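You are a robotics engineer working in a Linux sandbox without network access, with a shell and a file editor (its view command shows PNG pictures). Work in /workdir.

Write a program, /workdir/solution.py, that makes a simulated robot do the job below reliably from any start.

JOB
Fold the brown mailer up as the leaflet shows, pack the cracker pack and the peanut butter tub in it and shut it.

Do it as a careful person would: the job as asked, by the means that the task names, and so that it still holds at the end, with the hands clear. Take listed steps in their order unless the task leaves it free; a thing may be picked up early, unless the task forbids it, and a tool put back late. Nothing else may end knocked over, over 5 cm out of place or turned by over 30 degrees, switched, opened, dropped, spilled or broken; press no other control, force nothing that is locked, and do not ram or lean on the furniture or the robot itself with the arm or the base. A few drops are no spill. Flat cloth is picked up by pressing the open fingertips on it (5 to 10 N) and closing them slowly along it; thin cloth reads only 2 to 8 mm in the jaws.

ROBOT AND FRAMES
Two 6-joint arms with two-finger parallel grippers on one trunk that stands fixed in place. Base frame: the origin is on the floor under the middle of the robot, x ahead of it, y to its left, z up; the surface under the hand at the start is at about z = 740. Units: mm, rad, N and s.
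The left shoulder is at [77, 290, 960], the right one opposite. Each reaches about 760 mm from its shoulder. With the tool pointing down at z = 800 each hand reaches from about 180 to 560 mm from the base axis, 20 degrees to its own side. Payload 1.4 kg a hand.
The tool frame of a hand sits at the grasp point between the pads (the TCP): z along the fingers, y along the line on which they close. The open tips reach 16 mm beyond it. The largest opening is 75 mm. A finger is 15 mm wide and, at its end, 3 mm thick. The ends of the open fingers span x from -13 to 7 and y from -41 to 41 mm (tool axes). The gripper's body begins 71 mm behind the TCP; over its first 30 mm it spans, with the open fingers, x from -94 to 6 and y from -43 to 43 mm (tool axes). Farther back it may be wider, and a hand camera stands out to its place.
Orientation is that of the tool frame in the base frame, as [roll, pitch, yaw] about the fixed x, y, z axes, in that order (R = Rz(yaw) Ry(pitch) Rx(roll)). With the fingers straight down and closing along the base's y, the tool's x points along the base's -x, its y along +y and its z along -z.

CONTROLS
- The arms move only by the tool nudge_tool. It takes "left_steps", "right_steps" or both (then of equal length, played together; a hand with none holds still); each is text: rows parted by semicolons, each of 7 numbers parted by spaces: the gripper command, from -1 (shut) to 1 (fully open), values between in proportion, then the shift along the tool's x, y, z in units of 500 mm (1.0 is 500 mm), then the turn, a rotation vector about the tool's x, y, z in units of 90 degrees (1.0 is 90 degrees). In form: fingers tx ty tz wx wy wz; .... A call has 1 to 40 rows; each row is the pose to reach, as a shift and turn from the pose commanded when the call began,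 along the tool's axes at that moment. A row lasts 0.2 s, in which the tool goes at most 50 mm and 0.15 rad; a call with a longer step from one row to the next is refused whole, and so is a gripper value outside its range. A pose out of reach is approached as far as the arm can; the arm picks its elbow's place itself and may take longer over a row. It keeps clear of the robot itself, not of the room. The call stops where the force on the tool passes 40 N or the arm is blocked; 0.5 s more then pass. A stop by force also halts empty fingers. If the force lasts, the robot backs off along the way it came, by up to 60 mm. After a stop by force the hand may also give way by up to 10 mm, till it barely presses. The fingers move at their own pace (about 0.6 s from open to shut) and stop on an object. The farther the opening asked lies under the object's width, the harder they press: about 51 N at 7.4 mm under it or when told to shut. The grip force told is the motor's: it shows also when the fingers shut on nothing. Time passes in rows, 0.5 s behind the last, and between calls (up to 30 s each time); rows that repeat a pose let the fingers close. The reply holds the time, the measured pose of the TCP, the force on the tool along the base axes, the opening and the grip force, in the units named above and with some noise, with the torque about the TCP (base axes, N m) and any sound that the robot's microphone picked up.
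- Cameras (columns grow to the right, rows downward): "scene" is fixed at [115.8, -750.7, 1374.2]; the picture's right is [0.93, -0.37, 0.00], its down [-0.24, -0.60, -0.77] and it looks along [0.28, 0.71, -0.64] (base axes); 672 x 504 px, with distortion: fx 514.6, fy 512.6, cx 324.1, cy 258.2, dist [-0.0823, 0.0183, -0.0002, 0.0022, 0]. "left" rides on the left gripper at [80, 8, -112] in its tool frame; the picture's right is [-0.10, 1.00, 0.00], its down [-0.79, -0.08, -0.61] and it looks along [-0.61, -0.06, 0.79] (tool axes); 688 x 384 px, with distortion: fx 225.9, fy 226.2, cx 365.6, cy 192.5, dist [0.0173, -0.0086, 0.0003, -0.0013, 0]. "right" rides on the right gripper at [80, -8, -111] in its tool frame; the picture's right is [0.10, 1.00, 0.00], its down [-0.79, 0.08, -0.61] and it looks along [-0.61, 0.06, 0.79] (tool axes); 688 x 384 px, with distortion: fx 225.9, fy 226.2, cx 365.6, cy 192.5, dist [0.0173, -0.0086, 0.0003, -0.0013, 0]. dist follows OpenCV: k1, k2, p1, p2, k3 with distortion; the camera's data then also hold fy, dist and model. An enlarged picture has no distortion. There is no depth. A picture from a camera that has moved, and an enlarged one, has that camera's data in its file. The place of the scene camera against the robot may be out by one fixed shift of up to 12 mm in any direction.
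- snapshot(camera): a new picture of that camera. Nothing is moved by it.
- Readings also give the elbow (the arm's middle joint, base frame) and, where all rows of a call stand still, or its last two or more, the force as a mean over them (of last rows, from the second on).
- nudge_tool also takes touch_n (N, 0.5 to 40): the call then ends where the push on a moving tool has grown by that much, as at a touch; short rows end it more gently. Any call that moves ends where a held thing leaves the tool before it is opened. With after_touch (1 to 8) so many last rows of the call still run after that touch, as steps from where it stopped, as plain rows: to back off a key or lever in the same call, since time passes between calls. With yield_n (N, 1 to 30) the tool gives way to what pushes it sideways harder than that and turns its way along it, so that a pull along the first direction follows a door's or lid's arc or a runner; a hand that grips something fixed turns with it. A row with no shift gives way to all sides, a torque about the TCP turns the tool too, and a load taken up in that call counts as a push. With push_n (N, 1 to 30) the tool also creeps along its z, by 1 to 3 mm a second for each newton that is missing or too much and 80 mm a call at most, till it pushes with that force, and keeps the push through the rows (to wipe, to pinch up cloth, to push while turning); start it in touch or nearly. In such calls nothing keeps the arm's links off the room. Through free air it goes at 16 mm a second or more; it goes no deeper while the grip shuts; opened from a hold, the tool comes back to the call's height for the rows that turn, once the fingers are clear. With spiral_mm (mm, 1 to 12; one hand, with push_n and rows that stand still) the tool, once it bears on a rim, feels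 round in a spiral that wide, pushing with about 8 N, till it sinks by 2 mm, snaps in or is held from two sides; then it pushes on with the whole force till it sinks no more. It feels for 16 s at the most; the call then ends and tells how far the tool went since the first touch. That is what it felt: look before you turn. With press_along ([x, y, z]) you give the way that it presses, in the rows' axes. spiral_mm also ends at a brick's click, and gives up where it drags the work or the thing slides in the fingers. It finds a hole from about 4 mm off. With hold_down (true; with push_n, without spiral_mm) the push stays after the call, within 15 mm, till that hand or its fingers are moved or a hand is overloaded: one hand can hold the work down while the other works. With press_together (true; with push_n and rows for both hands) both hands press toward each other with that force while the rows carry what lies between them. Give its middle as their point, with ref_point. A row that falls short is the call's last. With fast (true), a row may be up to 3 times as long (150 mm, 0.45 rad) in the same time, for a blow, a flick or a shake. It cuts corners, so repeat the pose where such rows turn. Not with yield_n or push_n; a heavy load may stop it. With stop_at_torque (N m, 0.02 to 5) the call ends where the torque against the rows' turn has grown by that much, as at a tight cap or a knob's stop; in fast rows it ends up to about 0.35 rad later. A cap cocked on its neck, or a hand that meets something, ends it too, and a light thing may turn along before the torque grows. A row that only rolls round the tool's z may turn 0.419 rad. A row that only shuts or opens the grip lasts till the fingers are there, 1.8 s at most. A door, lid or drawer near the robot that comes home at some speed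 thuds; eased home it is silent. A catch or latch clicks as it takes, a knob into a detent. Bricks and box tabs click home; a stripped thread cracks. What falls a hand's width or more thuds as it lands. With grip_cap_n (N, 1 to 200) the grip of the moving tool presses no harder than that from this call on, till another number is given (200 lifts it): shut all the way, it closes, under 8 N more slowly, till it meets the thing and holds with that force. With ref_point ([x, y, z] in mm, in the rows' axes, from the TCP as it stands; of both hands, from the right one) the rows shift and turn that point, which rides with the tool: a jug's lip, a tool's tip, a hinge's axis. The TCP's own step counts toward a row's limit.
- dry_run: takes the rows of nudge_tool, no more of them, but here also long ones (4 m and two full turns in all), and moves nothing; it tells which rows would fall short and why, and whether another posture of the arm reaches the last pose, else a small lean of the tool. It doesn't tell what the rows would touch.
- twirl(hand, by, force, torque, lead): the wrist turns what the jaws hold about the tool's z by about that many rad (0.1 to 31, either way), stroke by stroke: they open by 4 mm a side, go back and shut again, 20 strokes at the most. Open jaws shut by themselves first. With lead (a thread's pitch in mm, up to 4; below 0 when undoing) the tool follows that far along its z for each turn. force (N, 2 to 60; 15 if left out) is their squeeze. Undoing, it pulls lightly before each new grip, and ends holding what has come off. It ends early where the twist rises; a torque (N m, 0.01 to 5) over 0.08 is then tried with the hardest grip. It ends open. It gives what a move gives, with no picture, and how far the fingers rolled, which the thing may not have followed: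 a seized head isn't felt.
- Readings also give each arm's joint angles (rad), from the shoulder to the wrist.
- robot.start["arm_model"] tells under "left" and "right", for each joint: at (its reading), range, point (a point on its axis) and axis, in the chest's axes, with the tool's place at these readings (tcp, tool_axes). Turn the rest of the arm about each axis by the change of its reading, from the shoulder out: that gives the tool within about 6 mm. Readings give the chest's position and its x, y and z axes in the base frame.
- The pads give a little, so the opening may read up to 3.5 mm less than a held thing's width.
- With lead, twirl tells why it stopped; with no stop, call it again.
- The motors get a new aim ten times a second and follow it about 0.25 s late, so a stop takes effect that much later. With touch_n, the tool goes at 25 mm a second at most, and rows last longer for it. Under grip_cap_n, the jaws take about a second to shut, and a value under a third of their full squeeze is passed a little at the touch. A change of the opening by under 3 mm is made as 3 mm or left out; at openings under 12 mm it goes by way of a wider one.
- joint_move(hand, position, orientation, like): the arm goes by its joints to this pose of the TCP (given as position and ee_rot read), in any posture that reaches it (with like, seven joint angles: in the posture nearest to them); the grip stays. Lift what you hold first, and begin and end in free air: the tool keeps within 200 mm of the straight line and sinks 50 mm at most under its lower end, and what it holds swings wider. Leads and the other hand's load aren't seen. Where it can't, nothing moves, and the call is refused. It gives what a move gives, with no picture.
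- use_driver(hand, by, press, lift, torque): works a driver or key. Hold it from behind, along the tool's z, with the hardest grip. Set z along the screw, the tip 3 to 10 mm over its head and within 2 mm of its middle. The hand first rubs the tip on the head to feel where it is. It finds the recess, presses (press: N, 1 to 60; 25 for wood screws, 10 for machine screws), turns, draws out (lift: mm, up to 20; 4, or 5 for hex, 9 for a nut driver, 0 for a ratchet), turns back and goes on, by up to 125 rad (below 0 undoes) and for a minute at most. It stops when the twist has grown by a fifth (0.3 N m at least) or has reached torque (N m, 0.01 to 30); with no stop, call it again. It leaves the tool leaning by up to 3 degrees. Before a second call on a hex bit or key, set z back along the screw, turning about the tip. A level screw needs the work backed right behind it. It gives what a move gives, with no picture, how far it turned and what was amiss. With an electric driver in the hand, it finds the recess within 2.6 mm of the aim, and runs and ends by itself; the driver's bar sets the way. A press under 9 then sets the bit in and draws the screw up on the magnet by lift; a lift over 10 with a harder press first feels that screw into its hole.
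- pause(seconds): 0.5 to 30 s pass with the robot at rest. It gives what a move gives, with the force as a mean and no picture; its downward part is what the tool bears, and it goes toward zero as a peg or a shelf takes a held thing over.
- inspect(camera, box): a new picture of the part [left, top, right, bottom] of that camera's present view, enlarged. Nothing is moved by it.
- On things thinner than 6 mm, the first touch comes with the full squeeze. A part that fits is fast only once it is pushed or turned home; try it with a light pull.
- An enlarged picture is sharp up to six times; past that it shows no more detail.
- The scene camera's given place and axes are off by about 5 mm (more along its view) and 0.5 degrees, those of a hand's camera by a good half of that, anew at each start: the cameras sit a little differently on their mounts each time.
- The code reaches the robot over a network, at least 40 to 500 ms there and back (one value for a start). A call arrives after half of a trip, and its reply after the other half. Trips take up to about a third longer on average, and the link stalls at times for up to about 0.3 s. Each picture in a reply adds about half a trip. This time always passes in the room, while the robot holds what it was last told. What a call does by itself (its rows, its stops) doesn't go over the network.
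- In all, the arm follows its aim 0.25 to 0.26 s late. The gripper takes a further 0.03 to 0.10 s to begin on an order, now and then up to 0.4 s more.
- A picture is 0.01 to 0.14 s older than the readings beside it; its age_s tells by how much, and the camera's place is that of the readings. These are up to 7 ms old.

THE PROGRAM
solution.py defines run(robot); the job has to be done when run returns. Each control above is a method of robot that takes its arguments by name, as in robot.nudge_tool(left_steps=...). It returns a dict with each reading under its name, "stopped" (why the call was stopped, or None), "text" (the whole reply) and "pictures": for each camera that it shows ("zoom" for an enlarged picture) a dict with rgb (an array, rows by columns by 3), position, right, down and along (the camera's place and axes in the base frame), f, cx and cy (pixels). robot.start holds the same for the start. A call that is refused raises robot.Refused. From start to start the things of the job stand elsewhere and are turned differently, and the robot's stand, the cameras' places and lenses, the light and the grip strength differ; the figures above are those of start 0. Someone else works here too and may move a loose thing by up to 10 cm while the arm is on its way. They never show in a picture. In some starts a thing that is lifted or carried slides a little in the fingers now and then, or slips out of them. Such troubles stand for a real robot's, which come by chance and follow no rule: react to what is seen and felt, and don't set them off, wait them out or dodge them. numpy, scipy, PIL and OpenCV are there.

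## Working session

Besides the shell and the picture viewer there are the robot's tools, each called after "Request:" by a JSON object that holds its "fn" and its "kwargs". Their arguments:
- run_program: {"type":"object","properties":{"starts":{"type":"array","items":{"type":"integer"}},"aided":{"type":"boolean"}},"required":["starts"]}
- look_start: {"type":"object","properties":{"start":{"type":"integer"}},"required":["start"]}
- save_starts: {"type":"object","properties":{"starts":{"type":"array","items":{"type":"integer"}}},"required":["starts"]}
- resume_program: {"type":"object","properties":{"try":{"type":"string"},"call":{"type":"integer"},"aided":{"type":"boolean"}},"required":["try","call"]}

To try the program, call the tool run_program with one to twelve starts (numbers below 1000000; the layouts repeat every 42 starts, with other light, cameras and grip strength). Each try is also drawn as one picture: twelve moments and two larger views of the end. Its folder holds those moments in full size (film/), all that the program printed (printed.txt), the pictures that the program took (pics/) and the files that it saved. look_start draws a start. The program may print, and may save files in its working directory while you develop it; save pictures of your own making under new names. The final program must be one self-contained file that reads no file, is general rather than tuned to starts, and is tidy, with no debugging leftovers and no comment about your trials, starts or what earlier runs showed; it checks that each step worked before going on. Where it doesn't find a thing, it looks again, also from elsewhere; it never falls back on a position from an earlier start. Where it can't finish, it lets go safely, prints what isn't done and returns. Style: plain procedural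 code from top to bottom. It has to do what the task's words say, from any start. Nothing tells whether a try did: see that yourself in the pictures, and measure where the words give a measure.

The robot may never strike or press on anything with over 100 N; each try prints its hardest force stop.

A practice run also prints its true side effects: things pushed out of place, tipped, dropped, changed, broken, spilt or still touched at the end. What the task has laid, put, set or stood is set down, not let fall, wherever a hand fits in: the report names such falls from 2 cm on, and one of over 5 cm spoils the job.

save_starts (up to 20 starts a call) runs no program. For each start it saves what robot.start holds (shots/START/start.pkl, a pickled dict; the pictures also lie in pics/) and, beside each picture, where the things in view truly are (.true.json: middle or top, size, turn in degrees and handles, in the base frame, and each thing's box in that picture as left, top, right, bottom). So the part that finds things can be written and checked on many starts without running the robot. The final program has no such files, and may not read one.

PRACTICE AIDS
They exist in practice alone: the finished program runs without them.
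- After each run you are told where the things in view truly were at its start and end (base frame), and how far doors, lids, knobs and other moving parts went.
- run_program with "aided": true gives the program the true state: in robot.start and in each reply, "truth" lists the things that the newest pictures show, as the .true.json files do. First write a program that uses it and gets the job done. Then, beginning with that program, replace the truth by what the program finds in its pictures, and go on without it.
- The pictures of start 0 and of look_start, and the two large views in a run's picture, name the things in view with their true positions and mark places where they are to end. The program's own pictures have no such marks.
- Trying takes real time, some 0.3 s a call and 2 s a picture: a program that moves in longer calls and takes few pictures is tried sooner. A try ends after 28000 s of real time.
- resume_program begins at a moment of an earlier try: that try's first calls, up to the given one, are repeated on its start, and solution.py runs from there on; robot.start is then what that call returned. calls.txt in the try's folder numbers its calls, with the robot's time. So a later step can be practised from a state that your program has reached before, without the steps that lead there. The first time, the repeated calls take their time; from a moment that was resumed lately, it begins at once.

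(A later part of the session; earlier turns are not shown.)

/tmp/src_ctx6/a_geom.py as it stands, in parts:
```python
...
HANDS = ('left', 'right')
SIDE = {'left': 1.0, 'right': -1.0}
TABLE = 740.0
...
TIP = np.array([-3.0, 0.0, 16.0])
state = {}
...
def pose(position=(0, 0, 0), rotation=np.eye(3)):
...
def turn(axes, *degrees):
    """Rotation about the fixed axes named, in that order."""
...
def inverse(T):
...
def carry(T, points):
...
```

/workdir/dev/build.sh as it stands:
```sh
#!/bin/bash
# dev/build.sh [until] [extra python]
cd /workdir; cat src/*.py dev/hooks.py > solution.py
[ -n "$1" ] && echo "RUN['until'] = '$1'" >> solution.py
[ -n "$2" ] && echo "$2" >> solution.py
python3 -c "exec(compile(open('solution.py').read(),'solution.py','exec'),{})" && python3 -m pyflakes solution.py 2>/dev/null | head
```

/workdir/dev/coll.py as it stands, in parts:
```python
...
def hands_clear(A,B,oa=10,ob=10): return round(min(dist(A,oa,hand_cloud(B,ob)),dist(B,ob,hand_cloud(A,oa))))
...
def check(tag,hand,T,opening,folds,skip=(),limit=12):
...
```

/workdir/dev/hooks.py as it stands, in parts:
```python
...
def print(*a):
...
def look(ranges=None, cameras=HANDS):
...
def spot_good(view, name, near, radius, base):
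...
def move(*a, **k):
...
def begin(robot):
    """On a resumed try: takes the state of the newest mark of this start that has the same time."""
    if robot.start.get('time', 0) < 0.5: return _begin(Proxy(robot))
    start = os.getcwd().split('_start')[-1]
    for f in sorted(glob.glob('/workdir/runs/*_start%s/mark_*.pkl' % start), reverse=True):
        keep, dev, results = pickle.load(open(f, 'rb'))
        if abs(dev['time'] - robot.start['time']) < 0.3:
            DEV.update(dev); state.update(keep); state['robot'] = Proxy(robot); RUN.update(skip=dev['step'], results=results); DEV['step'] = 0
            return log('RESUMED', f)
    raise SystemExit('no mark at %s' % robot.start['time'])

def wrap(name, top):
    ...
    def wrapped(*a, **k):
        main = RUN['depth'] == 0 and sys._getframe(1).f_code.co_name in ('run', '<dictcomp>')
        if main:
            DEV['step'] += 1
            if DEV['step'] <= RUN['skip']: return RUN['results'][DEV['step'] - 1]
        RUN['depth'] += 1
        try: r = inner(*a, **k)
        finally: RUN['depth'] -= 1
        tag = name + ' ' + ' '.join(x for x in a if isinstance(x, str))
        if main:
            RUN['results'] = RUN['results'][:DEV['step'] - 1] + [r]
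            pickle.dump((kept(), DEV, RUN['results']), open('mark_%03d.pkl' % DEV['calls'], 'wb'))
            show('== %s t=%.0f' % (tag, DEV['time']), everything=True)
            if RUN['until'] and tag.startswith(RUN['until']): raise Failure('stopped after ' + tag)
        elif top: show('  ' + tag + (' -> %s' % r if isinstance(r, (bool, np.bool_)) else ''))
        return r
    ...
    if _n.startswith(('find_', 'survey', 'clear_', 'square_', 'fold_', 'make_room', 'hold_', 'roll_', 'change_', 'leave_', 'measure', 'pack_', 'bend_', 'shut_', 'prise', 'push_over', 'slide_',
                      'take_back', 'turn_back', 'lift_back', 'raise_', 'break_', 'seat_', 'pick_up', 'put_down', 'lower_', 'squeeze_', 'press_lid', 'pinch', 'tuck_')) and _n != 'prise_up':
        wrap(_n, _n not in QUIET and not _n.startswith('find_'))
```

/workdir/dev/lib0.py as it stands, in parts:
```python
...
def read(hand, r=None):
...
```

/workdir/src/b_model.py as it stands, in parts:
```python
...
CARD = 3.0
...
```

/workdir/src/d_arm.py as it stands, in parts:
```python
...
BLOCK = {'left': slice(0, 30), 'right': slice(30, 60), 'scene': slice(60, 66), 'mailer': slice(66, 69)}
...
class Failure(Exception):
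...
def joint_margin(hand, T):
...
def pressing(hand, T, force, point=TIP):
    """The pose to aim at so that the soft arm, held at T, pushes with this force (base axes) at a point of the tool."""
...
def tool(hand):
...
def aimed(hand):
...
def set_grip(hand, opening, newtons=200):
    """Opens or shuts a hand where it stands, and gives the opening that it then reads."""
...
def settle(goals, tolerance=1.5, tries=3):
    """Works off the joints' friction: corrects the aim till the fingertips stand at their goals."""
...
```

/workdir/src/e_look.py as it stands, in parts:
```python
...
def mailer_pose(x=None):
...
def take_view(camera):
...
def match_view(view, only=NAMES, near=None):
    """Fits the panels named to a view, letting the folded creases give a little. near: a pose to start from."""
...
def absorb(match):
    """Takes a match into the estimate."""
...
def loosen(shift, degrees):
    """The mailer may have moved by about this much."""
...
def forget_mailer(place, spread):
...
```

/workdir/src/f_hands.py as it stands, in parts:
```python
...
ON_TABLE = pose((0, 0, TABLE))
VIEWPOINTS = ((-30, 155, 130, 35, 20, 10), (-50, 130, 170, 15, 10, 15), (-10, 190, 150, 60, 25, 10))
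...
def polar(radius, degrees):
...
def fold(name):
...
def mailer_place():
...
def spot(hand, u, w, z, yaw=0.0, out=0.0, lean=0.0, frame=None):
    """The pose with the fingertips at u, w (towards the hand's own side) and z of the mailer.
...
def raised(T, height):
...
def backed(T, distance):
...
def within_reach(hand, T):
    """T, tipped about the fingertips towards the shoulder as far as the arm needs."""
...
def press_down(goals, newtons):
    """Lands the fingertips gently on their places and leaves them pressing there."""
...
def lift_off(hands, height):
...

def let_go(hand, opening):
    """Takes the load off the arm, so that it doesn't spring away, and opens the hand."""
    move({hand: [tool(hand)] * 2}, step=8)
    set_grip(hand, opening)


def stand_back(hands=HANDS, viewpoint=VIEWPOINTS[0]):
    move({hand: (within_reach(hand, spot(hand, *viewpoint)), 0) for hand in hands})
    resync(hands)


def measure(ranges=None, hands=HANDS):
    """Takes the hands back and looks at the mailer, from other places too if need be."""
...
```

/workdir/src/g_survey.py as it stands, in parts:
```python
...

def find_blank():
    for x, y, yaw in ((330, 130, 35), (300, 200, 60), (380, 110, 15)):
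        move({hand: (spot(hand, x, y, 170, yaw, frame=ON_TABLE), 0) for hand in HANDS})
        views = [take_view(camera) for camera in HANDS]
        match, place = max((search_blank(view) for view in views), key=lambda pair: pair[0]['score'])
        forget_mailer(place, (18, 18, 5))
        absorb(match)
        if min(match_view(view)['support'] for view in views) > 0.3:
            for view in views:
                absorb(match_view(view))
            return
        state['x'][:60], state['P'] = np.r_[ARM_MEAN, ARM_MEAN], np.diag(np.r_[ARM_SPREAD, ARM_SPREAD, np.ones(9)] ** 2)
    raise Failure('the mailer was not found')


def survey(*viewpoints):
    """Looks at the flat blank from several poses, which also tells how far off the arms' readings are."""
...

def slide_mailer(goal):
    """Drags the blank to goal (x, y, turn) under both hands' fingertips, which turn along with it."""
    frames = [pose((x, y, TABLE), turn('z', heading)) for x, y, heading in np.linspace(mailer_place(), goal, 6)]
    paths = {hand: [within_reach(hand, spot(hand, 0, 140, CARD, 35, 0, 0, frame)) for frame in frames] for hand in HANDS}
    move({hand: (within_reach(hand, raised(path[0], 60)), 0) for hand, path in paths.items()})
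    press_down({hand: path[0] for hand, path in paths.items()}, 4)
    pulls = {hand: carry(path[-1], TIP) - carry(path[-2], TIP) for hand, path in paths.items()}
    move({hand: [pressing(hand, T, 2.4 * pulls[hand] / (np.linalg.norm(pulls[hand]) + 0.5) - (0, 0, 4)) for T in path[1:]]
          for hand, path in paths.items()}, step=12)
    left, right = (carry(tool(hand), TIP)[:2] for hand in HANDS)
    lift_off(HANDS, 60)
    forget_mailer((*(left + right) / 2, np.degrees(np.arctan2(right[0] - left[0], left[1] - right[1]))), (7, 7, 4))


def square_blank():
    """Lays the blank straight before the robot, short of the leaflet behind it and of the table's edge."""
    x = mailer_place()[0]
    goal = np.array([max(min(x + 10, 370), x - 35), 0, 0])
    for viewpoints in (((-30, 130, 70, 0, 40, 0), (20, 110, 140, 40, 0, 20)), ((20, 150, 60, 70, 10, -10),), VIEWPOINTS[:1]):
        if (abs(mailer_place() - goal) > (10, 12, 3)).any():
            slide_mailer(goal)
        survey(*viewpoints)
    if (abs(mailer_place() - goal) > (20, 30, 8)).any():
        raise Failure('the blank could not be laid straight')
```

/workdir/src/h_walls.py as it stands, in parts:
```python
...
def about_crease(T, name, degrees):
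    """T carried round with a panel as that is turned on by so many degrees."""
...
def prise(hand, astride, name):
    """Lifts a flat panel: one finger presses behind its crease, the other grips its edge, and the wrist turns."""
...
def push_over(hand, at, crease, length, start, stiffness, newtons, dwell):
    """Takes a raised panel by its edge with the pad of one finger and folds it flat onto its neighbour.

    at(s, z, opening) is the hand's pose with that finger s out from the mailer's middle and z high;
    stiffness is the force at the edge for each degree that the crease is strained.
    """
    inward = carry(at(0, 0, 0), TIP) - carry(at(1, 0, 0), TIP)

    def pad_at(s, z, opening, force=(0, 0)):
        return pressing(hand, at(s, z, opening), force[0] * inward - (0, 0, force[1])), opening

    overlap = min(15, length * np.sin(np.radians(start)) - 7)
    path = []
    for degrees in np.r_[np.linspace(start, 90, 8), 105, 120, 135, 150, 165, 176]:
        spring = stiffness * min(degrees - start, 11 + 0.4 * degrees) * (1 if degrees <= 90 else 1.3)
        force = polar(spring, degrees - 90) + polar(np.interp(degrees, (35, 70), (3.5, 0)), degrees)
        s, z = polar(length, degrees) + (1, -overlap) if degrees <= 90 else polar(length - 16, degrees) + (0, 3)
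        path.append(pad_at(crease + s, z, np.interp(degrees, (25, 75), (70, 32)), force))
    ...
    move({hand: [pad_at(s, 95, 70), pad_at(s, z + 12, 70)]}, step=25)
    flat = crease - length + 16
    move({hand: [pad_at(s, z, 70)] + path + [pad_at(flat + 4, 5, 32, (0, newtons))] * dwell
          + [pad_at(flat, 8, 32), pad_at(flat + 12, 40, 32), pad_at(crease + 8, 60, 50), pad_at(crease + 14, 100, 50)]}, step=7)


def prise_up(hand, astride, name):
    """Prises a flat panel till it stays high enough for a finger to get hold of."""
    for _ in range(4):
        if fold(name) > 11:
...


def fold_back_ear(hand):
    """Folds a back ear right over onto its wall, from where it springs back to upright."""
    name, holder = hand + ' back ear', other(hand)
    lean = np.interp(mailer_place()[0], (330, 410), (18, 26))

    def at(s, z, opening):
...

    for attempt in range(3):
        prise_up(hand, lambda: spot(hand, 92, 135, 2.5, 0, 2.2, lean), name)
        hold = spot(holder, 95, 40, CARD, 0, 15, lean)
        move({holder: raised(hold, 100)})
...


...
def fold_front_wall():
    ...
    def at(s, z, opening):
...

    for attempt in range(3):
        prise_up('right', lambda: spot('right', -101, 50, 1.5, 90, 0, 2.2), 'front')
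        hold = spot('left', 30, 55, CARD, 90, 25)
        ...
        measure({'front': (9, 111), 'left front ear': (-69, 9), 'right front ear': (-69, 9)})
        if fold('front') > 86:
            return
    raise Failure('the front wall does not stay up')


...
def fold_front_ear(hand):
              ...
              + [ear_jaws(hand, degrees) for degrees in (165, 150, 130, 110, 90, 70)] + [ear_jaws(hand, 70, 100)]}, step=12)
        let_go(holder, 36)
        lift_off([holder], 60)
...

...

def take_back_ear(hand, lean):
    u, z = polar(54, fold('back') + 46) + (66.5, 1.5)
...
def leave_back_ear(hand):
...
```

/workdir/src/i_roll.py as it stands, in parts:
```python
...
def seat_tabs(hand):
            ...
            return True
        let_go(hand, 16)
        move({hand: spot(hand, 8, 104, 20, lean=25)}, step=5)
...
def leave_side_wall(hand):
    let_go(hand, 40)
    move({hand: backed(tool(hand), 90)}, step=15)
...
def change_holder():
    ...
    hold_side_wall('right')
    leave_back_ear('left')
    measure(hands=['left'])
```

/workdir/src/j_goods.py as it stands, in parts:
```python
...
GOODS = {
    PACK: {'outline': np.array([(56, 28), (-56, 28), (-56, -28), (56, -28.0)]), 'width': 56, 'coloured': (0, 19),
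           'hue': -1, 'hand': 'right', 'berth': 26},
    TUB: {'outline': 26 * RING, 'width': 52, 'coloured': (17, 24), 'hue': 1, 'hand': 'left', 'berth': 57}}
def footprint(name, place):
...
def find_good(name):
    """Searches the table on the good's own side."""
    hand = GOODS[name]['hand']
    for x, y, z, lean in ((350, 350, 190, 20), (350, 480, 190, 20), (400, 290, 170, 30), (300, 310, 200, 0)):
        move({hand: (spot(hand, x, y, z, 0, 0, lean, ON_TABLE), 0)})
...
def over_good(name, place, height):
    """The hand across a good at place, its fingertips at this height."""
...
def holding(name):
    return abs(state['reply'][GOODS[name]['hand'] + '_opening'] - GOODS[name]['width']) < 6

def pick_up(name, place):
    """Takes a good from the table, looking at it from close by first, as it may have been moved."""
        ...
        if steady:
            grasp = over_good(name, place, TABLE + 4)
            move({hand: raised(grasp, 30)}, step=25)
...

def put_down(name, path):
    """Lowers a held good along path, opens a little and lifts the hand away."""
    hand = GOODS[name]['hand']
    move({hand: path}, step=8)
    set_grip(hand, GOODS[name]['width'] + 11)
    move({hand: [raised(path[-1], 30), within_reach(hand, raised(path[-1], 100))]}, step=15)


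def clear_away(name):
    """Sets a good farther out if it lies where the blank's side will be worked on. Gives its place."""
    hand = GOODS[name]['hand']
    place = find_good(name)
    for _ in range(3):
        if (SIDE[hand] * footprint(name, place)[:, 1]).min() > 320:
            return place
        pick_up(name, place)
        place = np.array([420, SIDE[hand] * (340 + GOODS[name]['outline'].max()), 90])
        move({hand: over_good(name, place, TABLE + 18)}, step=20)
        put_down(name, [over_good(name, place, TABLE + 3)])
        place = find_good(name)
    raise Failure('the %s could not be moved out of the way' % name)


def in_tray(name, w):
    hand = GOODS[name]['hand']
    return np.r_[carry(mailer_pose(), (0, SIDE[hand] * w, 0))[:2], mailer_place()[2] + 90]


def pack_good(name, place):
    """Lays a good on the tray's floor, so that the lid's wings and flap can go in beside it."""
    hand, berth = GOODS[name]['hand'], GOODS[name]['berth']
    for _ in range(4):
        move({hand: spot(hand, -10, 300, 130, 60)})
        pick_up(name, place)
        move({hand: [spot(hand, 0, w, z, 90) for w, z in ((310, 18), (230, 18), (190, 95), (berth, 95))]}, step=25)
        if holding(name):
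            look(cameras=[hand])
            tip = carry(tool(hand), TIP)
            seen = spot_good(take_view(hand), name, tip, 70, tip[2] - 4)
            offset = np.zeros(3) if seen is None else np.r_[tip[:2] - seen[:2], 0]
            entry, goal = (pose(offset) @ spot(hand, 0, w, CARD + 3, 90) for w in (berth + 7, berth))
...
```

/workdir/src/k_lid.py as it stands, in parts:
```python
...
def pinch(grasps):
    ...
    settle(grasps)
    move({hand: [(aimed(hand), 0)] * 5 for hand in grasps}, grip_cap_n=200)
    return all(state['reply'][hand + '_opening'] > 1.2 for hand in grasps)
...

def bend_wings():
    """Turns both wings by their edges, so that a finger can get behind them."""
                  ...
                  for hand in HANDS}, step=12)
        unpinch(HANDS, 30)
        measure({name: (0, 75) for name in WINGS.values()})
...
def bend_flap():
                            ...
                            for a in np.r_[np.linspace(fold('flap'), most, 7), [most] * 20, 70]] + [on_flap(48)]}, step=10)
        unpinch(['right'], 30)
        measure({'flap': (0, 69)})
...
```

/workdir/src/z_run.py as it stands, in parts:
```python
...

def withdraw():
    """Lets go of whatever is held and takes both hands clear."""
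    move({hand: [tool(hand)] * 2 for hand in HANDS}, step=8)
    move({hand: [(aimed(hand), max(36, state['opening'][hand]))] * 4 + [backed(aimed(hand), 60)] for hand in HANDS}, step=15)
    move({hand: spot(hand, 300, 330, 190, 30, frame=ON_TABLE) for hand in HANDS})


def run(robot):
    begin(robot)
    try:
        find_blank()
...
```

```bash
cd /workdir; cp -r src dev/old/src_ctx7; python3 - <<'E'
import re
def sub(f,a,b,n=1):
    s=open(f).read(); assert a in s,(f,a); open(f,'w').write(s.replace(a,b) if n==0 else s.replace(a,b,n))
def cut(f,start,end,new):
    s=open(f).read(); i=s.index(start); j=s.index(end,i) if end else len(s); open(f,'w').write(s[:i]+new+s[j:])
f='src/g_survey.py'
cut(f,'def slide_mailer',None,'''def slide_mailer(goal):
    """Drags the blank to goal (x, y, turn) under both hands' fingertips, which turn along with it."""
    frames = [pose((x, y, TABLE), turn('z', heading)) for x, y, heading in np.linspace(mailer_place(), goal, 6)]
    paths = {hand: [within_reach(hand, spot(hand, -10, 145, CARD, 35, 8, 0, frame)) for frame in frames] for hand in HANDS}
    move({hand: (within_reach(hand, raised(path[0], 100)), 0) for hand, path in paths.items()})
    press_down({hand: path[0] for hand, path in paths.items()}, 9)
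    pulls = {hand: carry(path[-1], TIP) - carry(path[-2], TIP) for hand, path in paths.items()}
    move({hand: [pressing(hand, T, 5 * pulls[hand] / (np.linalg.norm(pulls[hand]) + 1.5) - (0, 0, 9)) for T in path[1:]]
          for hand, path in paths.items()}, step=12)
    left, right = (carry(tool(hand), TIP)[:2] for hand in HANDS)
    heading = np.degrees(np.arctan2(right[0] - left[0], left[1] - right[1]))
    lift_off(HANDS, 90)
    forget_mailer((*(left + right) / 2 + polar(10, heading), heading), (7, 7, 4))


def off_station(tolerance):
    return (abs(mailer_place() - (state['station'], 0, 0)) > tolerance).any()


def square_blank():
    """Lays the blank straight before the robot, short of the leaflet behind it and of the table's edge."""
    for viewpoints in (((-30, 130, 70, 0, 40, 0), (20, 110, 140, 40, 0, 20)), ((20, 150, 60, 70, 10, -10),), VIEWPOINTS[:1]):
        if off_station((10, 12, 3)):
            slide_mailer((state['station'], 0, 0))
        survey(*viewpoints)


def keep_station():
    """Slides the blank back if it has strayed from where the hands can work on it."""
    for _ in range(4):
        if not off_station((18, 25, 7)):
            return
        slide_mailer((state['station'], 0, 0))
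        measure()
    raise Failure('the mailer could not be laid straight')
''')
sub(f,"""                absorb(match_view(view))
            return
""","""                absorb(match_view(view))
            state['station'] = np.clip(STATION, mailer_place()[0] - 35, mailer_place()[0] + 10)
            return
""")
sub(f,"def find_blank():\n","STATION = 372.0\n\n\ndef find_blank():\n")
f='src/h_walls.py'
sub(f,"overlap = min(15, length * np.sin(np.radians(start)) - 7)","overlap = min(15, length * np.sin(np.radians(start)) - 4)")
sub(f,"""    flat = crease - length + 16
    move({hand: [pad_at(s, z, 70)] + path + [pad_at(flat + 4, 5, 32, (0, newtons))] * dwell
""","""    move({hand: at(s, z, 70)}, step=7)
    settle({hand: at(s, z, 70)})
    flat = crease - length + 16
    move({hand: path + [pad_at(flat + 4, 5, 32, (0, newtons))] * dwell
""")
cut(f,'def prise_up','def fold_back_ear','''def prise_up(hand, astride, name, least):
    """Prises a flat panel till it stays high enough for a finger to get hold of."""
    for _ in range(4):
        keep_station()
        if fold(name) > least:
            return
        prise(hand, astride(), name)
        measure({name: (0, 48)})
    if fold(name) <= 11:
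        raise Failure('the %s panel could not be lifted' % name)


''')
sub(f,"lean), name)\n        hold","lean), name, 13 + 5 * attempt)\n        hold")
sub(f,"lean = np.interp(mailer_place()[0], (330, 410), (18, 26))","lean = np.interp(state['station'], (330, 410), (18, 26))")
sub(f,"prise_up('right', lambda: spot('right', -101, 50, 1.5, 90, 0, 2.2), 'front')","prise_up('right', lambda: spot('right', -101, 35, 4, 90, 28, 2.2), 'front', 14 + 6 * attempt)")
sub(f,"""        if fold('front') > 86:
            return""","""        if fold('front') > 86:
            state['station'] = min(state['station'], STATION)
            return""")
sub(f,"""    for attempt in range(3):
        start, shut""","""    for attempt in range(3):
        keep_station()
        start, shut""")
cut(f,'def take_back_ear',None,'''def take_back_ears(hands, least_lean):
    """Pinches the back ears, leaning the hands no more than their reach asks for."""
    lean = max(least_lean, np.interp(mailer_place()[0], (284, 408), (-12, 8)))
    u, z = polar(54, fold('back') + 46) + (66.5, 1.5)
    grasps = {hand: spot(hand, u, 105, z, lean=lean) for hand in hands}
    move({hand: (within_reach(hand, raised(T, 60)), 36) for hand, T in grasps.items()})
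    move({hand: [within_reach(hand, raised(T, 35)), T] for hand, T in grasps.items()}, step=15)
    settle(grasps)
    state['wrist turn'] = 56 - lean
    return shut_on_card(hands)


def leave_back_ears(hands):
    let_go(hands, 36)
    move({hand: [backed(tool(hand), 45), pose((0, 20 * SIDE[hand], 30)) @ backed(tool(hand), 60)] for hand in hands}, step=20)


def turn_back_wall(hands, degrees):
    """Turns the wall by the ears that are held. Pressing down helps only once the grip has passed over the crease."""
    move({hand: [pressing(hand, about_crease(tool(hand), 'back', angle - fold('back')),
                          (0, 0, -np.interp(angle, (35, 60, 80), (2, 6, 15)) / len(hands)))
                 for angle in np.linspace(fold('back'), degrees, 9)] for hand in hands}, step=6)
    state['folds'] = {'lid': -5.0, 'flap': 0.0, **state['folds'], 'back': degrees}


def draw_to_station():
    """Both hands draw the mailer by its ears; with the lid raised it may come nearer to the leaflet."""
    state['station'] = STATION
    if off_station((8, 10, 3)):
        frames = [pose((x, y, TABLE), turn('z', heading)) for x, y, heading in np.linspace(mailer_place(), (STATION, 0, 0), 4)]
        move({hand: [frame @ inverse(frames[0]) @ aimed(hand) for frame in frames[1:]] for hand in HANDS}, step=10)
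        lag = np.mean([carry(aimed(hand), TIP) - carry(tool(hand), TIP) for hand in HANDS], 0)
        forget_mailer((STATION - lag[0], -lag[1], 0), (6, 6, 3))


def hold_back_wall():
    """Leaves the left hand holding the back wall just short of upright and the mailer down."""
    for _ in range(3):
        keep_station()
        if take_back_ears(HANDS, -90):
            turn_back_wall(HANDS, min(62, fold('back') + state['wrist turn']))
            draw_to_station()
            leave_back_ears(['left'])
            measure({'back': (15, 75)}, ['left'])
            if fold('back') > 40 and take_back_ears(['left'], fold('back') - 55):
                break
        leave_back_ears(HANDS)
        measure({'back': (0, 45)})
    else:
        raise Failure('the back wall could not be raised')
    leave_back_ears(['right'])
    stand_back(['right'])
    for _ in range(4):
        turn_back_wall(['left'], 86)
        measure({'back': (70, 100)}, ['right'])
        if 83.5 < fold('back') < 88.5:
            return


def make_room_in_front():
    """Too near the robot for work on the front wall: the back wall is raised first, and the mailer drawn out by it."""
    if state['station'] < 345:
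        hold_back_wall()
        leave_back_ears(['left'])
        measure({'back': (24, 60)})
''')
sub(f,"let_go(holder, 36)","let_go([holder], 36)")
f='src/f_hands.py'
cut(f,'def let_go','def stand_back','''def shut_on_card(hands):
    move({hand: [(aimed(hand), 0)] * 5 for hand in hands}, grip_cap_n=200)
    return all(state['reply'][hand + '_opening'] > 1.2 for hand in hands)


def let_go(hands, opening):
    """Takes the load off the arms, so that they don't spring away, and opens the hands."""
    move({hand: [tool(hand)] * 2 for hand in hands}, step=8)
    move({hand: [(aimed(hand), opening)] * 5 for hand in hands}, grip_cap_n=200)


''')
f='src/i_roll.py'
sub(f,"let_go(hand, 16)","let_go([hand], 16)"); sub(f,"let_go(hand, 40)","let_go([hand], 40)"); sub(f,"leave_back_ear('left')","leave_back_ears(['left'])")
f='src/k_lid.py'
cut(f,"    move({hand: [(aimed(hand), 0)] * 5 for hand in grasps}",'def bend_wings','''    return shut_on_card(list(grasps))


def unpinch(hands):
    let_go(hands, 30)
    move({hand: backed(aimed(hand), 65) for hand in hands}, step=15)


''')
sub(f,"unpinch(HANDS, 30)","unpinch(HANDS)"); sub(f,"unpinch(['right'], 30)","unpinch(['right'])")
f='src/j_goods.py'
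sub(f,"grasp = over_good(name, place, TABLE + 4)","grasp = over_good(name, place, TABLE + GRIP_HEIGHT)")
sub(f,"RING = ","GRIP_HEIGHT = 7.0\nRING = ")
cut(f,'def put_down',None,'''def put_down(name, path):
    """Lowers a held good along path and, if it has got there, opens a little. Then the hand goes back up."""
    hand = GOODS[name]['hand']
    move({hand: path}, step=8)
    arrived = carry(tool(hand), TIP)[2] < carry(path[-1], TIP)[2] + 8
    if arrived:
        set_grip(hand, GOODS[name]['width'] + 10)
    move({hand: [raised(path[-1], 30), within_reach(hand, raised(path[-1], 85))]}, step=15)
    return arrived


def set_aside(name):
    """Sets a held good on the table, well clear of the blank."""
    hand = GOODS[name]['hand']
    place = np.array([420, SIDE[hand] * (340 + GOODS[name]['outline'].max()), 90])
    move({hand: over_good(name, place, max(carry(tool(hand), TIP)[2], TABLE + 22))}, step=20)
    put_down(name, [over_good(name, place, TABLE + GRIP_HEIGHT - 1)])


def clear_away(name):
    """Sets a good farther out if it lies where the blank's side will be worked on. Gives its place."""
    place = find_good(name)
    for _ in range(4):
        if (SIDE[GOODS[name]['hand']] * footprint(name, place)[:, 1]).min() > 320:
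            return place
        pick_up(name, place)
        set_aside(name)
        place = find_good(name)
    raise Failure('the %s could not be moved out of the way' % name)


def over_tray(hand, w):
    """Above the tray, and so far to the front that the wrist stays clear of the upright lid."""
    return spot(hand, -35, w, 98, 90)


def spot_in_tray(name):
    """The good's u, w and turn in the tray, seen from over_tray; None if it isn't there."""
    hand = GOODS[name]['hand']
    place = spot_good(take_view(hand), name, mailer_place(), 110, TABLE + CARD)
    if place is not None:
        u, v, _ = carry(inverse(mailer_pose()), (*place[:2], TABLE))
        return np.array([u, SIDE[hand] * v, (place[2] - mailer_place()[2]) % 180 - 90])


def lay_in_tray(name):
    hand, berth = GOODS[name]['hand'], GOODS[name]['berth']
    look(cameras=[hand])
    tip = carry(tool(hand), TIP)
    seen = spot_good(take_view(hand), name, tip, 70, tip[2] - GRIP_HEIGHT)
    offset = 0.0 if seen is None else np.clip((tip[:2] - seen[:2]) @ mailer_pose()[:2, 1] * SIDE[hand], -30, 30)
    entry, goal = (spot(hand, 4, w + offset, CARD + GRIP_HEIGHT + 4, 90, 0, 10) for w in (berth + 6, berth))
    move({hand: [raised(entry, 80), raised(entry, 35)]}, step=15)
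    arrived = put_down(name, [raised(entry, 4), goal])
    move({hand: over_tray(hand, berth + 20)}, step=20)
    return arrived


def pack_good(name, place):
    """Lays a good on the tray's floor, so that the lid's wings and flap can go in beside it."""
    hand = GOODS[name]['hand']
    beside = spot(hand, -30, 300, 130, 60)
    for _ in range(4):
        move({hand: beside})
        pick_up(name, place)
        way = [spot(hand, -35, w, z, 90) for w, z in ((310, 22), (230, 22), (190, 98))]
        if move({hand: way + [over_tray(hand, GOODS[name]['berth'])]}, step=25) and holding(name):
            lay_in_tray(name)
        if holding(name):
            move({hand: way[::-1]}, step=25)
            set_aside(name)
        else:
            move({hand: (over_tray(hand, GOODS[name]['berth'] + 20), 75)})
            packed = spot_in_tray(name) is not None
            move({hand: [over_tray(hand, 190), beside]})
            if packed:
                return
        place = find_good(name)
    raise Failure('the %s could not be packed' % name)
''')
sub(f,"""    return abs(state['reply'][GOODS[name]['hand'] + '_opening'] - GOODS[name]['width']) < 6""",
"""    hand = GOODS[name]['hand']
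    return state['opening'][hand] == 0 and abs(state['reply'][hand + '_opening'] - GOODS[name]['width']) < 6""")
f='src/z_run.py'
cut(f,'def withdraw','def run','''def withdraw():
    """Lets go of whatever card is held and takes both hands clear."""
    let_go(HANDS, 36)
    for hand in HANDS:
        move({hand: backed(aimed(hand), 60)}, step=15)
    for hand in HANDS:
        move({hand: spot(hand, 300, 330, 190, 30, frame=ON_TABLE)})


''')
sub('dev/hooks.py',"'pinch', 'tuck_')","'pinch', 'tuck_', 'draw_to', 'lay_in', 'set_aside')")
sub('dev/hooks.py',"tag = name + ' ' + ' '.join(x for x in a if isinstance(x, str))","tag = name + ' ' + ' '.join(x if isinstance(x, str) else ''.join(y[0] for y in x) for x in a if isinstance(x, str) or isinstance(x, (list, tuple)) and x and isinstance(x[0], str))")
E
cat > /tmp/t1.py <<'E'
exec(open('/workdir/dev/coll.py').read())
E={'left back ear':92,'right back ear':92}; F={'front':85,'left front ear':92,'right front ear':92}
for x,f in ((284,{}),(284,E),(372,{**E,'back':42}),(372,{**E,**F,'back':42}),(410,{**E,**F}),(410,{**E,'front':93,'right front ear':-42})):
    state['x'][66:]=(x,0,0); check('slide %d'%x,'right',spot('right',-10,145,3,35,8,0),0,f,('right outer','right top','right inner'),25)
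for x,lean in ((284,-12),(372,2),(408,8)):
    state['x'][66:]=(x,0,0); state['folds']=dict(E); u,z=polar(54,46)+(66.5,1.5)
    for a in (0,30,min(62,56-lean)):
        T={h:about_crease(spot(h,u,105,z,lean=lean),'back',a) for h in HANDS}
        check('ears x%d a%d hands %d'%(x,a,hands_clear(T['left'],T['right'],3,3)),'right',T['right'],3,{**E,'back':a,**(F if x>300 else {})},('right back ear',),20)
E
python3 /tmp/t1.py; dev/build.sh; sed -i 's/^            DEV.update(dev); state.update(keep);/            DEV.update(dev); state.update(keep); state.setdefault("station", float(np.clip(372, state["x"][66] - 10, state["x"][66])));/' dev/hooks.py; dev/build.sh
```

```text
slide 284 jm 0.77 body 171 {'floor': 23} {}
slide 284 jm 0.77 body 171 {'floor': 23} {}
slide 372 jm 1.00 body 259 {'floor': 23, 'right back ear': 7} {}
slide 372 jm 1.00 body 259 {'floor': 23, 'right front ear': 21, 'right back ear': 7} {}
slide 410 jm 0.91 body 297 {'floor': 23, 'right front ear': 21} {}
slide 410 jm 0.91 body 297 {'floor': 23} {}
ears x284 a0 hands 109 jm 0.40 body 382 {} {}
ears x284 a30 hands 109 jm 1.01 body 330 {} {}
ears x284 a62 hands 109 jm 0.43 body 149 {} {}
ears x372 a0 hands 109 jm 0.48 body 463 {} {}
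ears x372 a30 hands 109 jm 1.09 body 280 {} {}
ears x372 a54 hands 109 jm 0.62 body 244 {'front': -1, 'right front ear': 2} {}
ears x408 a0 hands 109 jm 0.51 body 490 {} {}
ears x408 a30 hands 109 jm 1.12 body 309 {'front': 9, 'right front ear': 12} {}
ears x408 a48 hands 109 jm 0.76 body 285 {'front': -5, 'right front ear': -2} {}
```

```bash
cd /workdir; cat > /tmp/t1.py <<'E'
exec(open('/workdir/dev/coll.py').read())
for xg in (388,430,476,495,515):
    state['x'][66:]=(xg-104,0,0)
    print(xg,' '.join('%d:%.2f/%.2f'%(l,joint_margin('right',spot('right',104,105,40,lean=l)),joint_margin('right',raised(spot('right',104,105,40,lean=l),35))) for l in (-20,-15,-10,-5,0,5)))
E
python3 /tmp/t1.py
```

```text
388 -20:0.19/0.09 -15:0.33/0.23 -10:0.46/0.35 -5:0.58/0.48 0:0.70/0.59 5:0.82/0.71
430 -20:-0.14/-0.21 -15:0.12/0.01 -10:0.30/0.19 -5:0.45/0.34 0:0.59/0.48 5:0.72/0.62
476 -20:-0.14/-0.20 -15:-0.07/-0.14 -10:-0.07/-0.08 -5:0.22/0.09 0:0.42/0.30 5:0.58/0.48
495 -20:-0.13/-0.20 -15:-0.07/-0.13 -10:-0.07/-0.07 -5:-0.07/-0.07 0:0.29/0.17 5:0.50/0.39
515 -20:-0.13/-0.19 -15:-0.07/-0.13 -10:-0.07/-0.07 -5:-0.07/-0.07 0:-0.07/-0.07 5:0.32/0.21
```

```bash
cd /workdir; cat > dev/ed.py <<'E'
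def sub(f,a,b,n=1):
    f='/workdir/'+f; s=open(f).read(); assert a in s,(f,a); open(f,'w').write(s.replace(a,b) if n==0 else s.replace(a,b,n))
def cut(f,start,end,new):
    f='/workdir/'+f; s=open(f).read(); i=s.index(start); j=s.index(end,i) if end else len(s); open(f,'w').write(s[:i]+new+s[j:])
E
python3 - <<'E'
exec(open('/workdir/dev/ed.py').read())
f='src/h_walls.py'
cut(f,'def take_back_ears','def make_room_in_front','''def ear_grip():
    """The u and z at which the back ears are pinched."""
    return polar(54, fold('back') + 46) + (66.5, 1.5)


def least_lean():
    """The farther out the back ears are, the more the hands have to lean to reach them."""
    return np.interp(mailer_place()[0] + ear_grip()[0], (388, 476, 515, 540), (-14, -3, 6, 14))


def take_back_ears(hands, lean):
    u, z = ear_grip()
    grasps = {hand: spot(hand, u, 105, z, lean=lean) for hand in hands}
    move({hand: (within_reach(hand, raised(T, 60)), 36) for hand, T in grasps.items()})
    move({hand: [within_reach(hand, raised(T, 35)), T] for hand, T in grasps.items()}, step=15)
    settle(grasps)
    return shut_on_card(hands)


def leave_back_ears(hands):
    let_go(hands, 36)
    move({hand: [backed(tool(hand), 45), pose((0, 20 * SIDE[hand], 30)) @ backed(tool(hand), 60)] for hand in hands}, step=20)


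def turn_back_wall(hands, degrees, goal):
    """Turns the wall by the ears that are held and, as the lid leaves the table, draws the mailer to goal.

    Pressing down keeps the floor on the table, but it opposes the turn until the grip has passed over the crease.
    """
    start, paths = mailer_place(), {hand: [] for hand in hands}
    for share in np.linspace(0, 1, 9):
        angle, (x, y, heading) = fold('back') + share * (degrees - fold('back')), start + share ** 2 * (goal - start)
        drawn = pose((x, y, TABLE), turn('z', heading)) @ inverse(mailer_pose())
        force = (0, 0, -np.interp(angle, (35, 60, 80), (2, 6, 15)) / len(hands))
        for hand in hands:
            paths[hand].append(pressing(hand, drawn @ about_crease(tool(hand), 'back', angle - fold('back')), force))
    move(paths, step=6)
    state['folds'] = {'lid': -5.0, 'flap': 0.0, **state['folds'], 'back': degrees}
    state['x'][BLOCK['mailer']] = goal
    loosen(np.linalg.norm(goal - start) / 8, np.linalg.norm(goal - start) / 25)


def hold_back_wall():
    """Leaves the left hand holding the back wall just short of upright and the mailer down."""
    for _ in range(3):
        keep_station()
        lean = least_lean()
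        if take_back_ears(HANDS, lean):
            state['station'] = STATION
            turn_back_wall(HANDS, min(62, fold('back') + 50 - lean), np.array([STATION, 0, 0]))
            leave_back_ears(['left'])
            measure({'back': (15, 75)}, ['left'])
            if fold('back') > 38 and take_back_ears(['left'], max(fold('back') - 55, least_lean())):
                break
        leave_back_ears(HANDS)
        measure({'back': (0, 45)})
    else:
        raise Failure('the back wall could not be raised')
    leave_back_ears(['right'])
    stand_back(['right'])
    for _ in range(4):
        turn_back_wall(['left'], 86, mailer_place())
        measure({'back': (70, 100)}, ['right'])
        if 83.5 < fold('back') < 88.5:
            return


''')
sub('src/g_survey.py','spot(hand, -10, 145, CARD, 35, 8, 0, frame)','spot(hand, -10, 150, CARD, 35, 12, 0, frame)')
E
dev/build.sh
```

```text
(no output)
```

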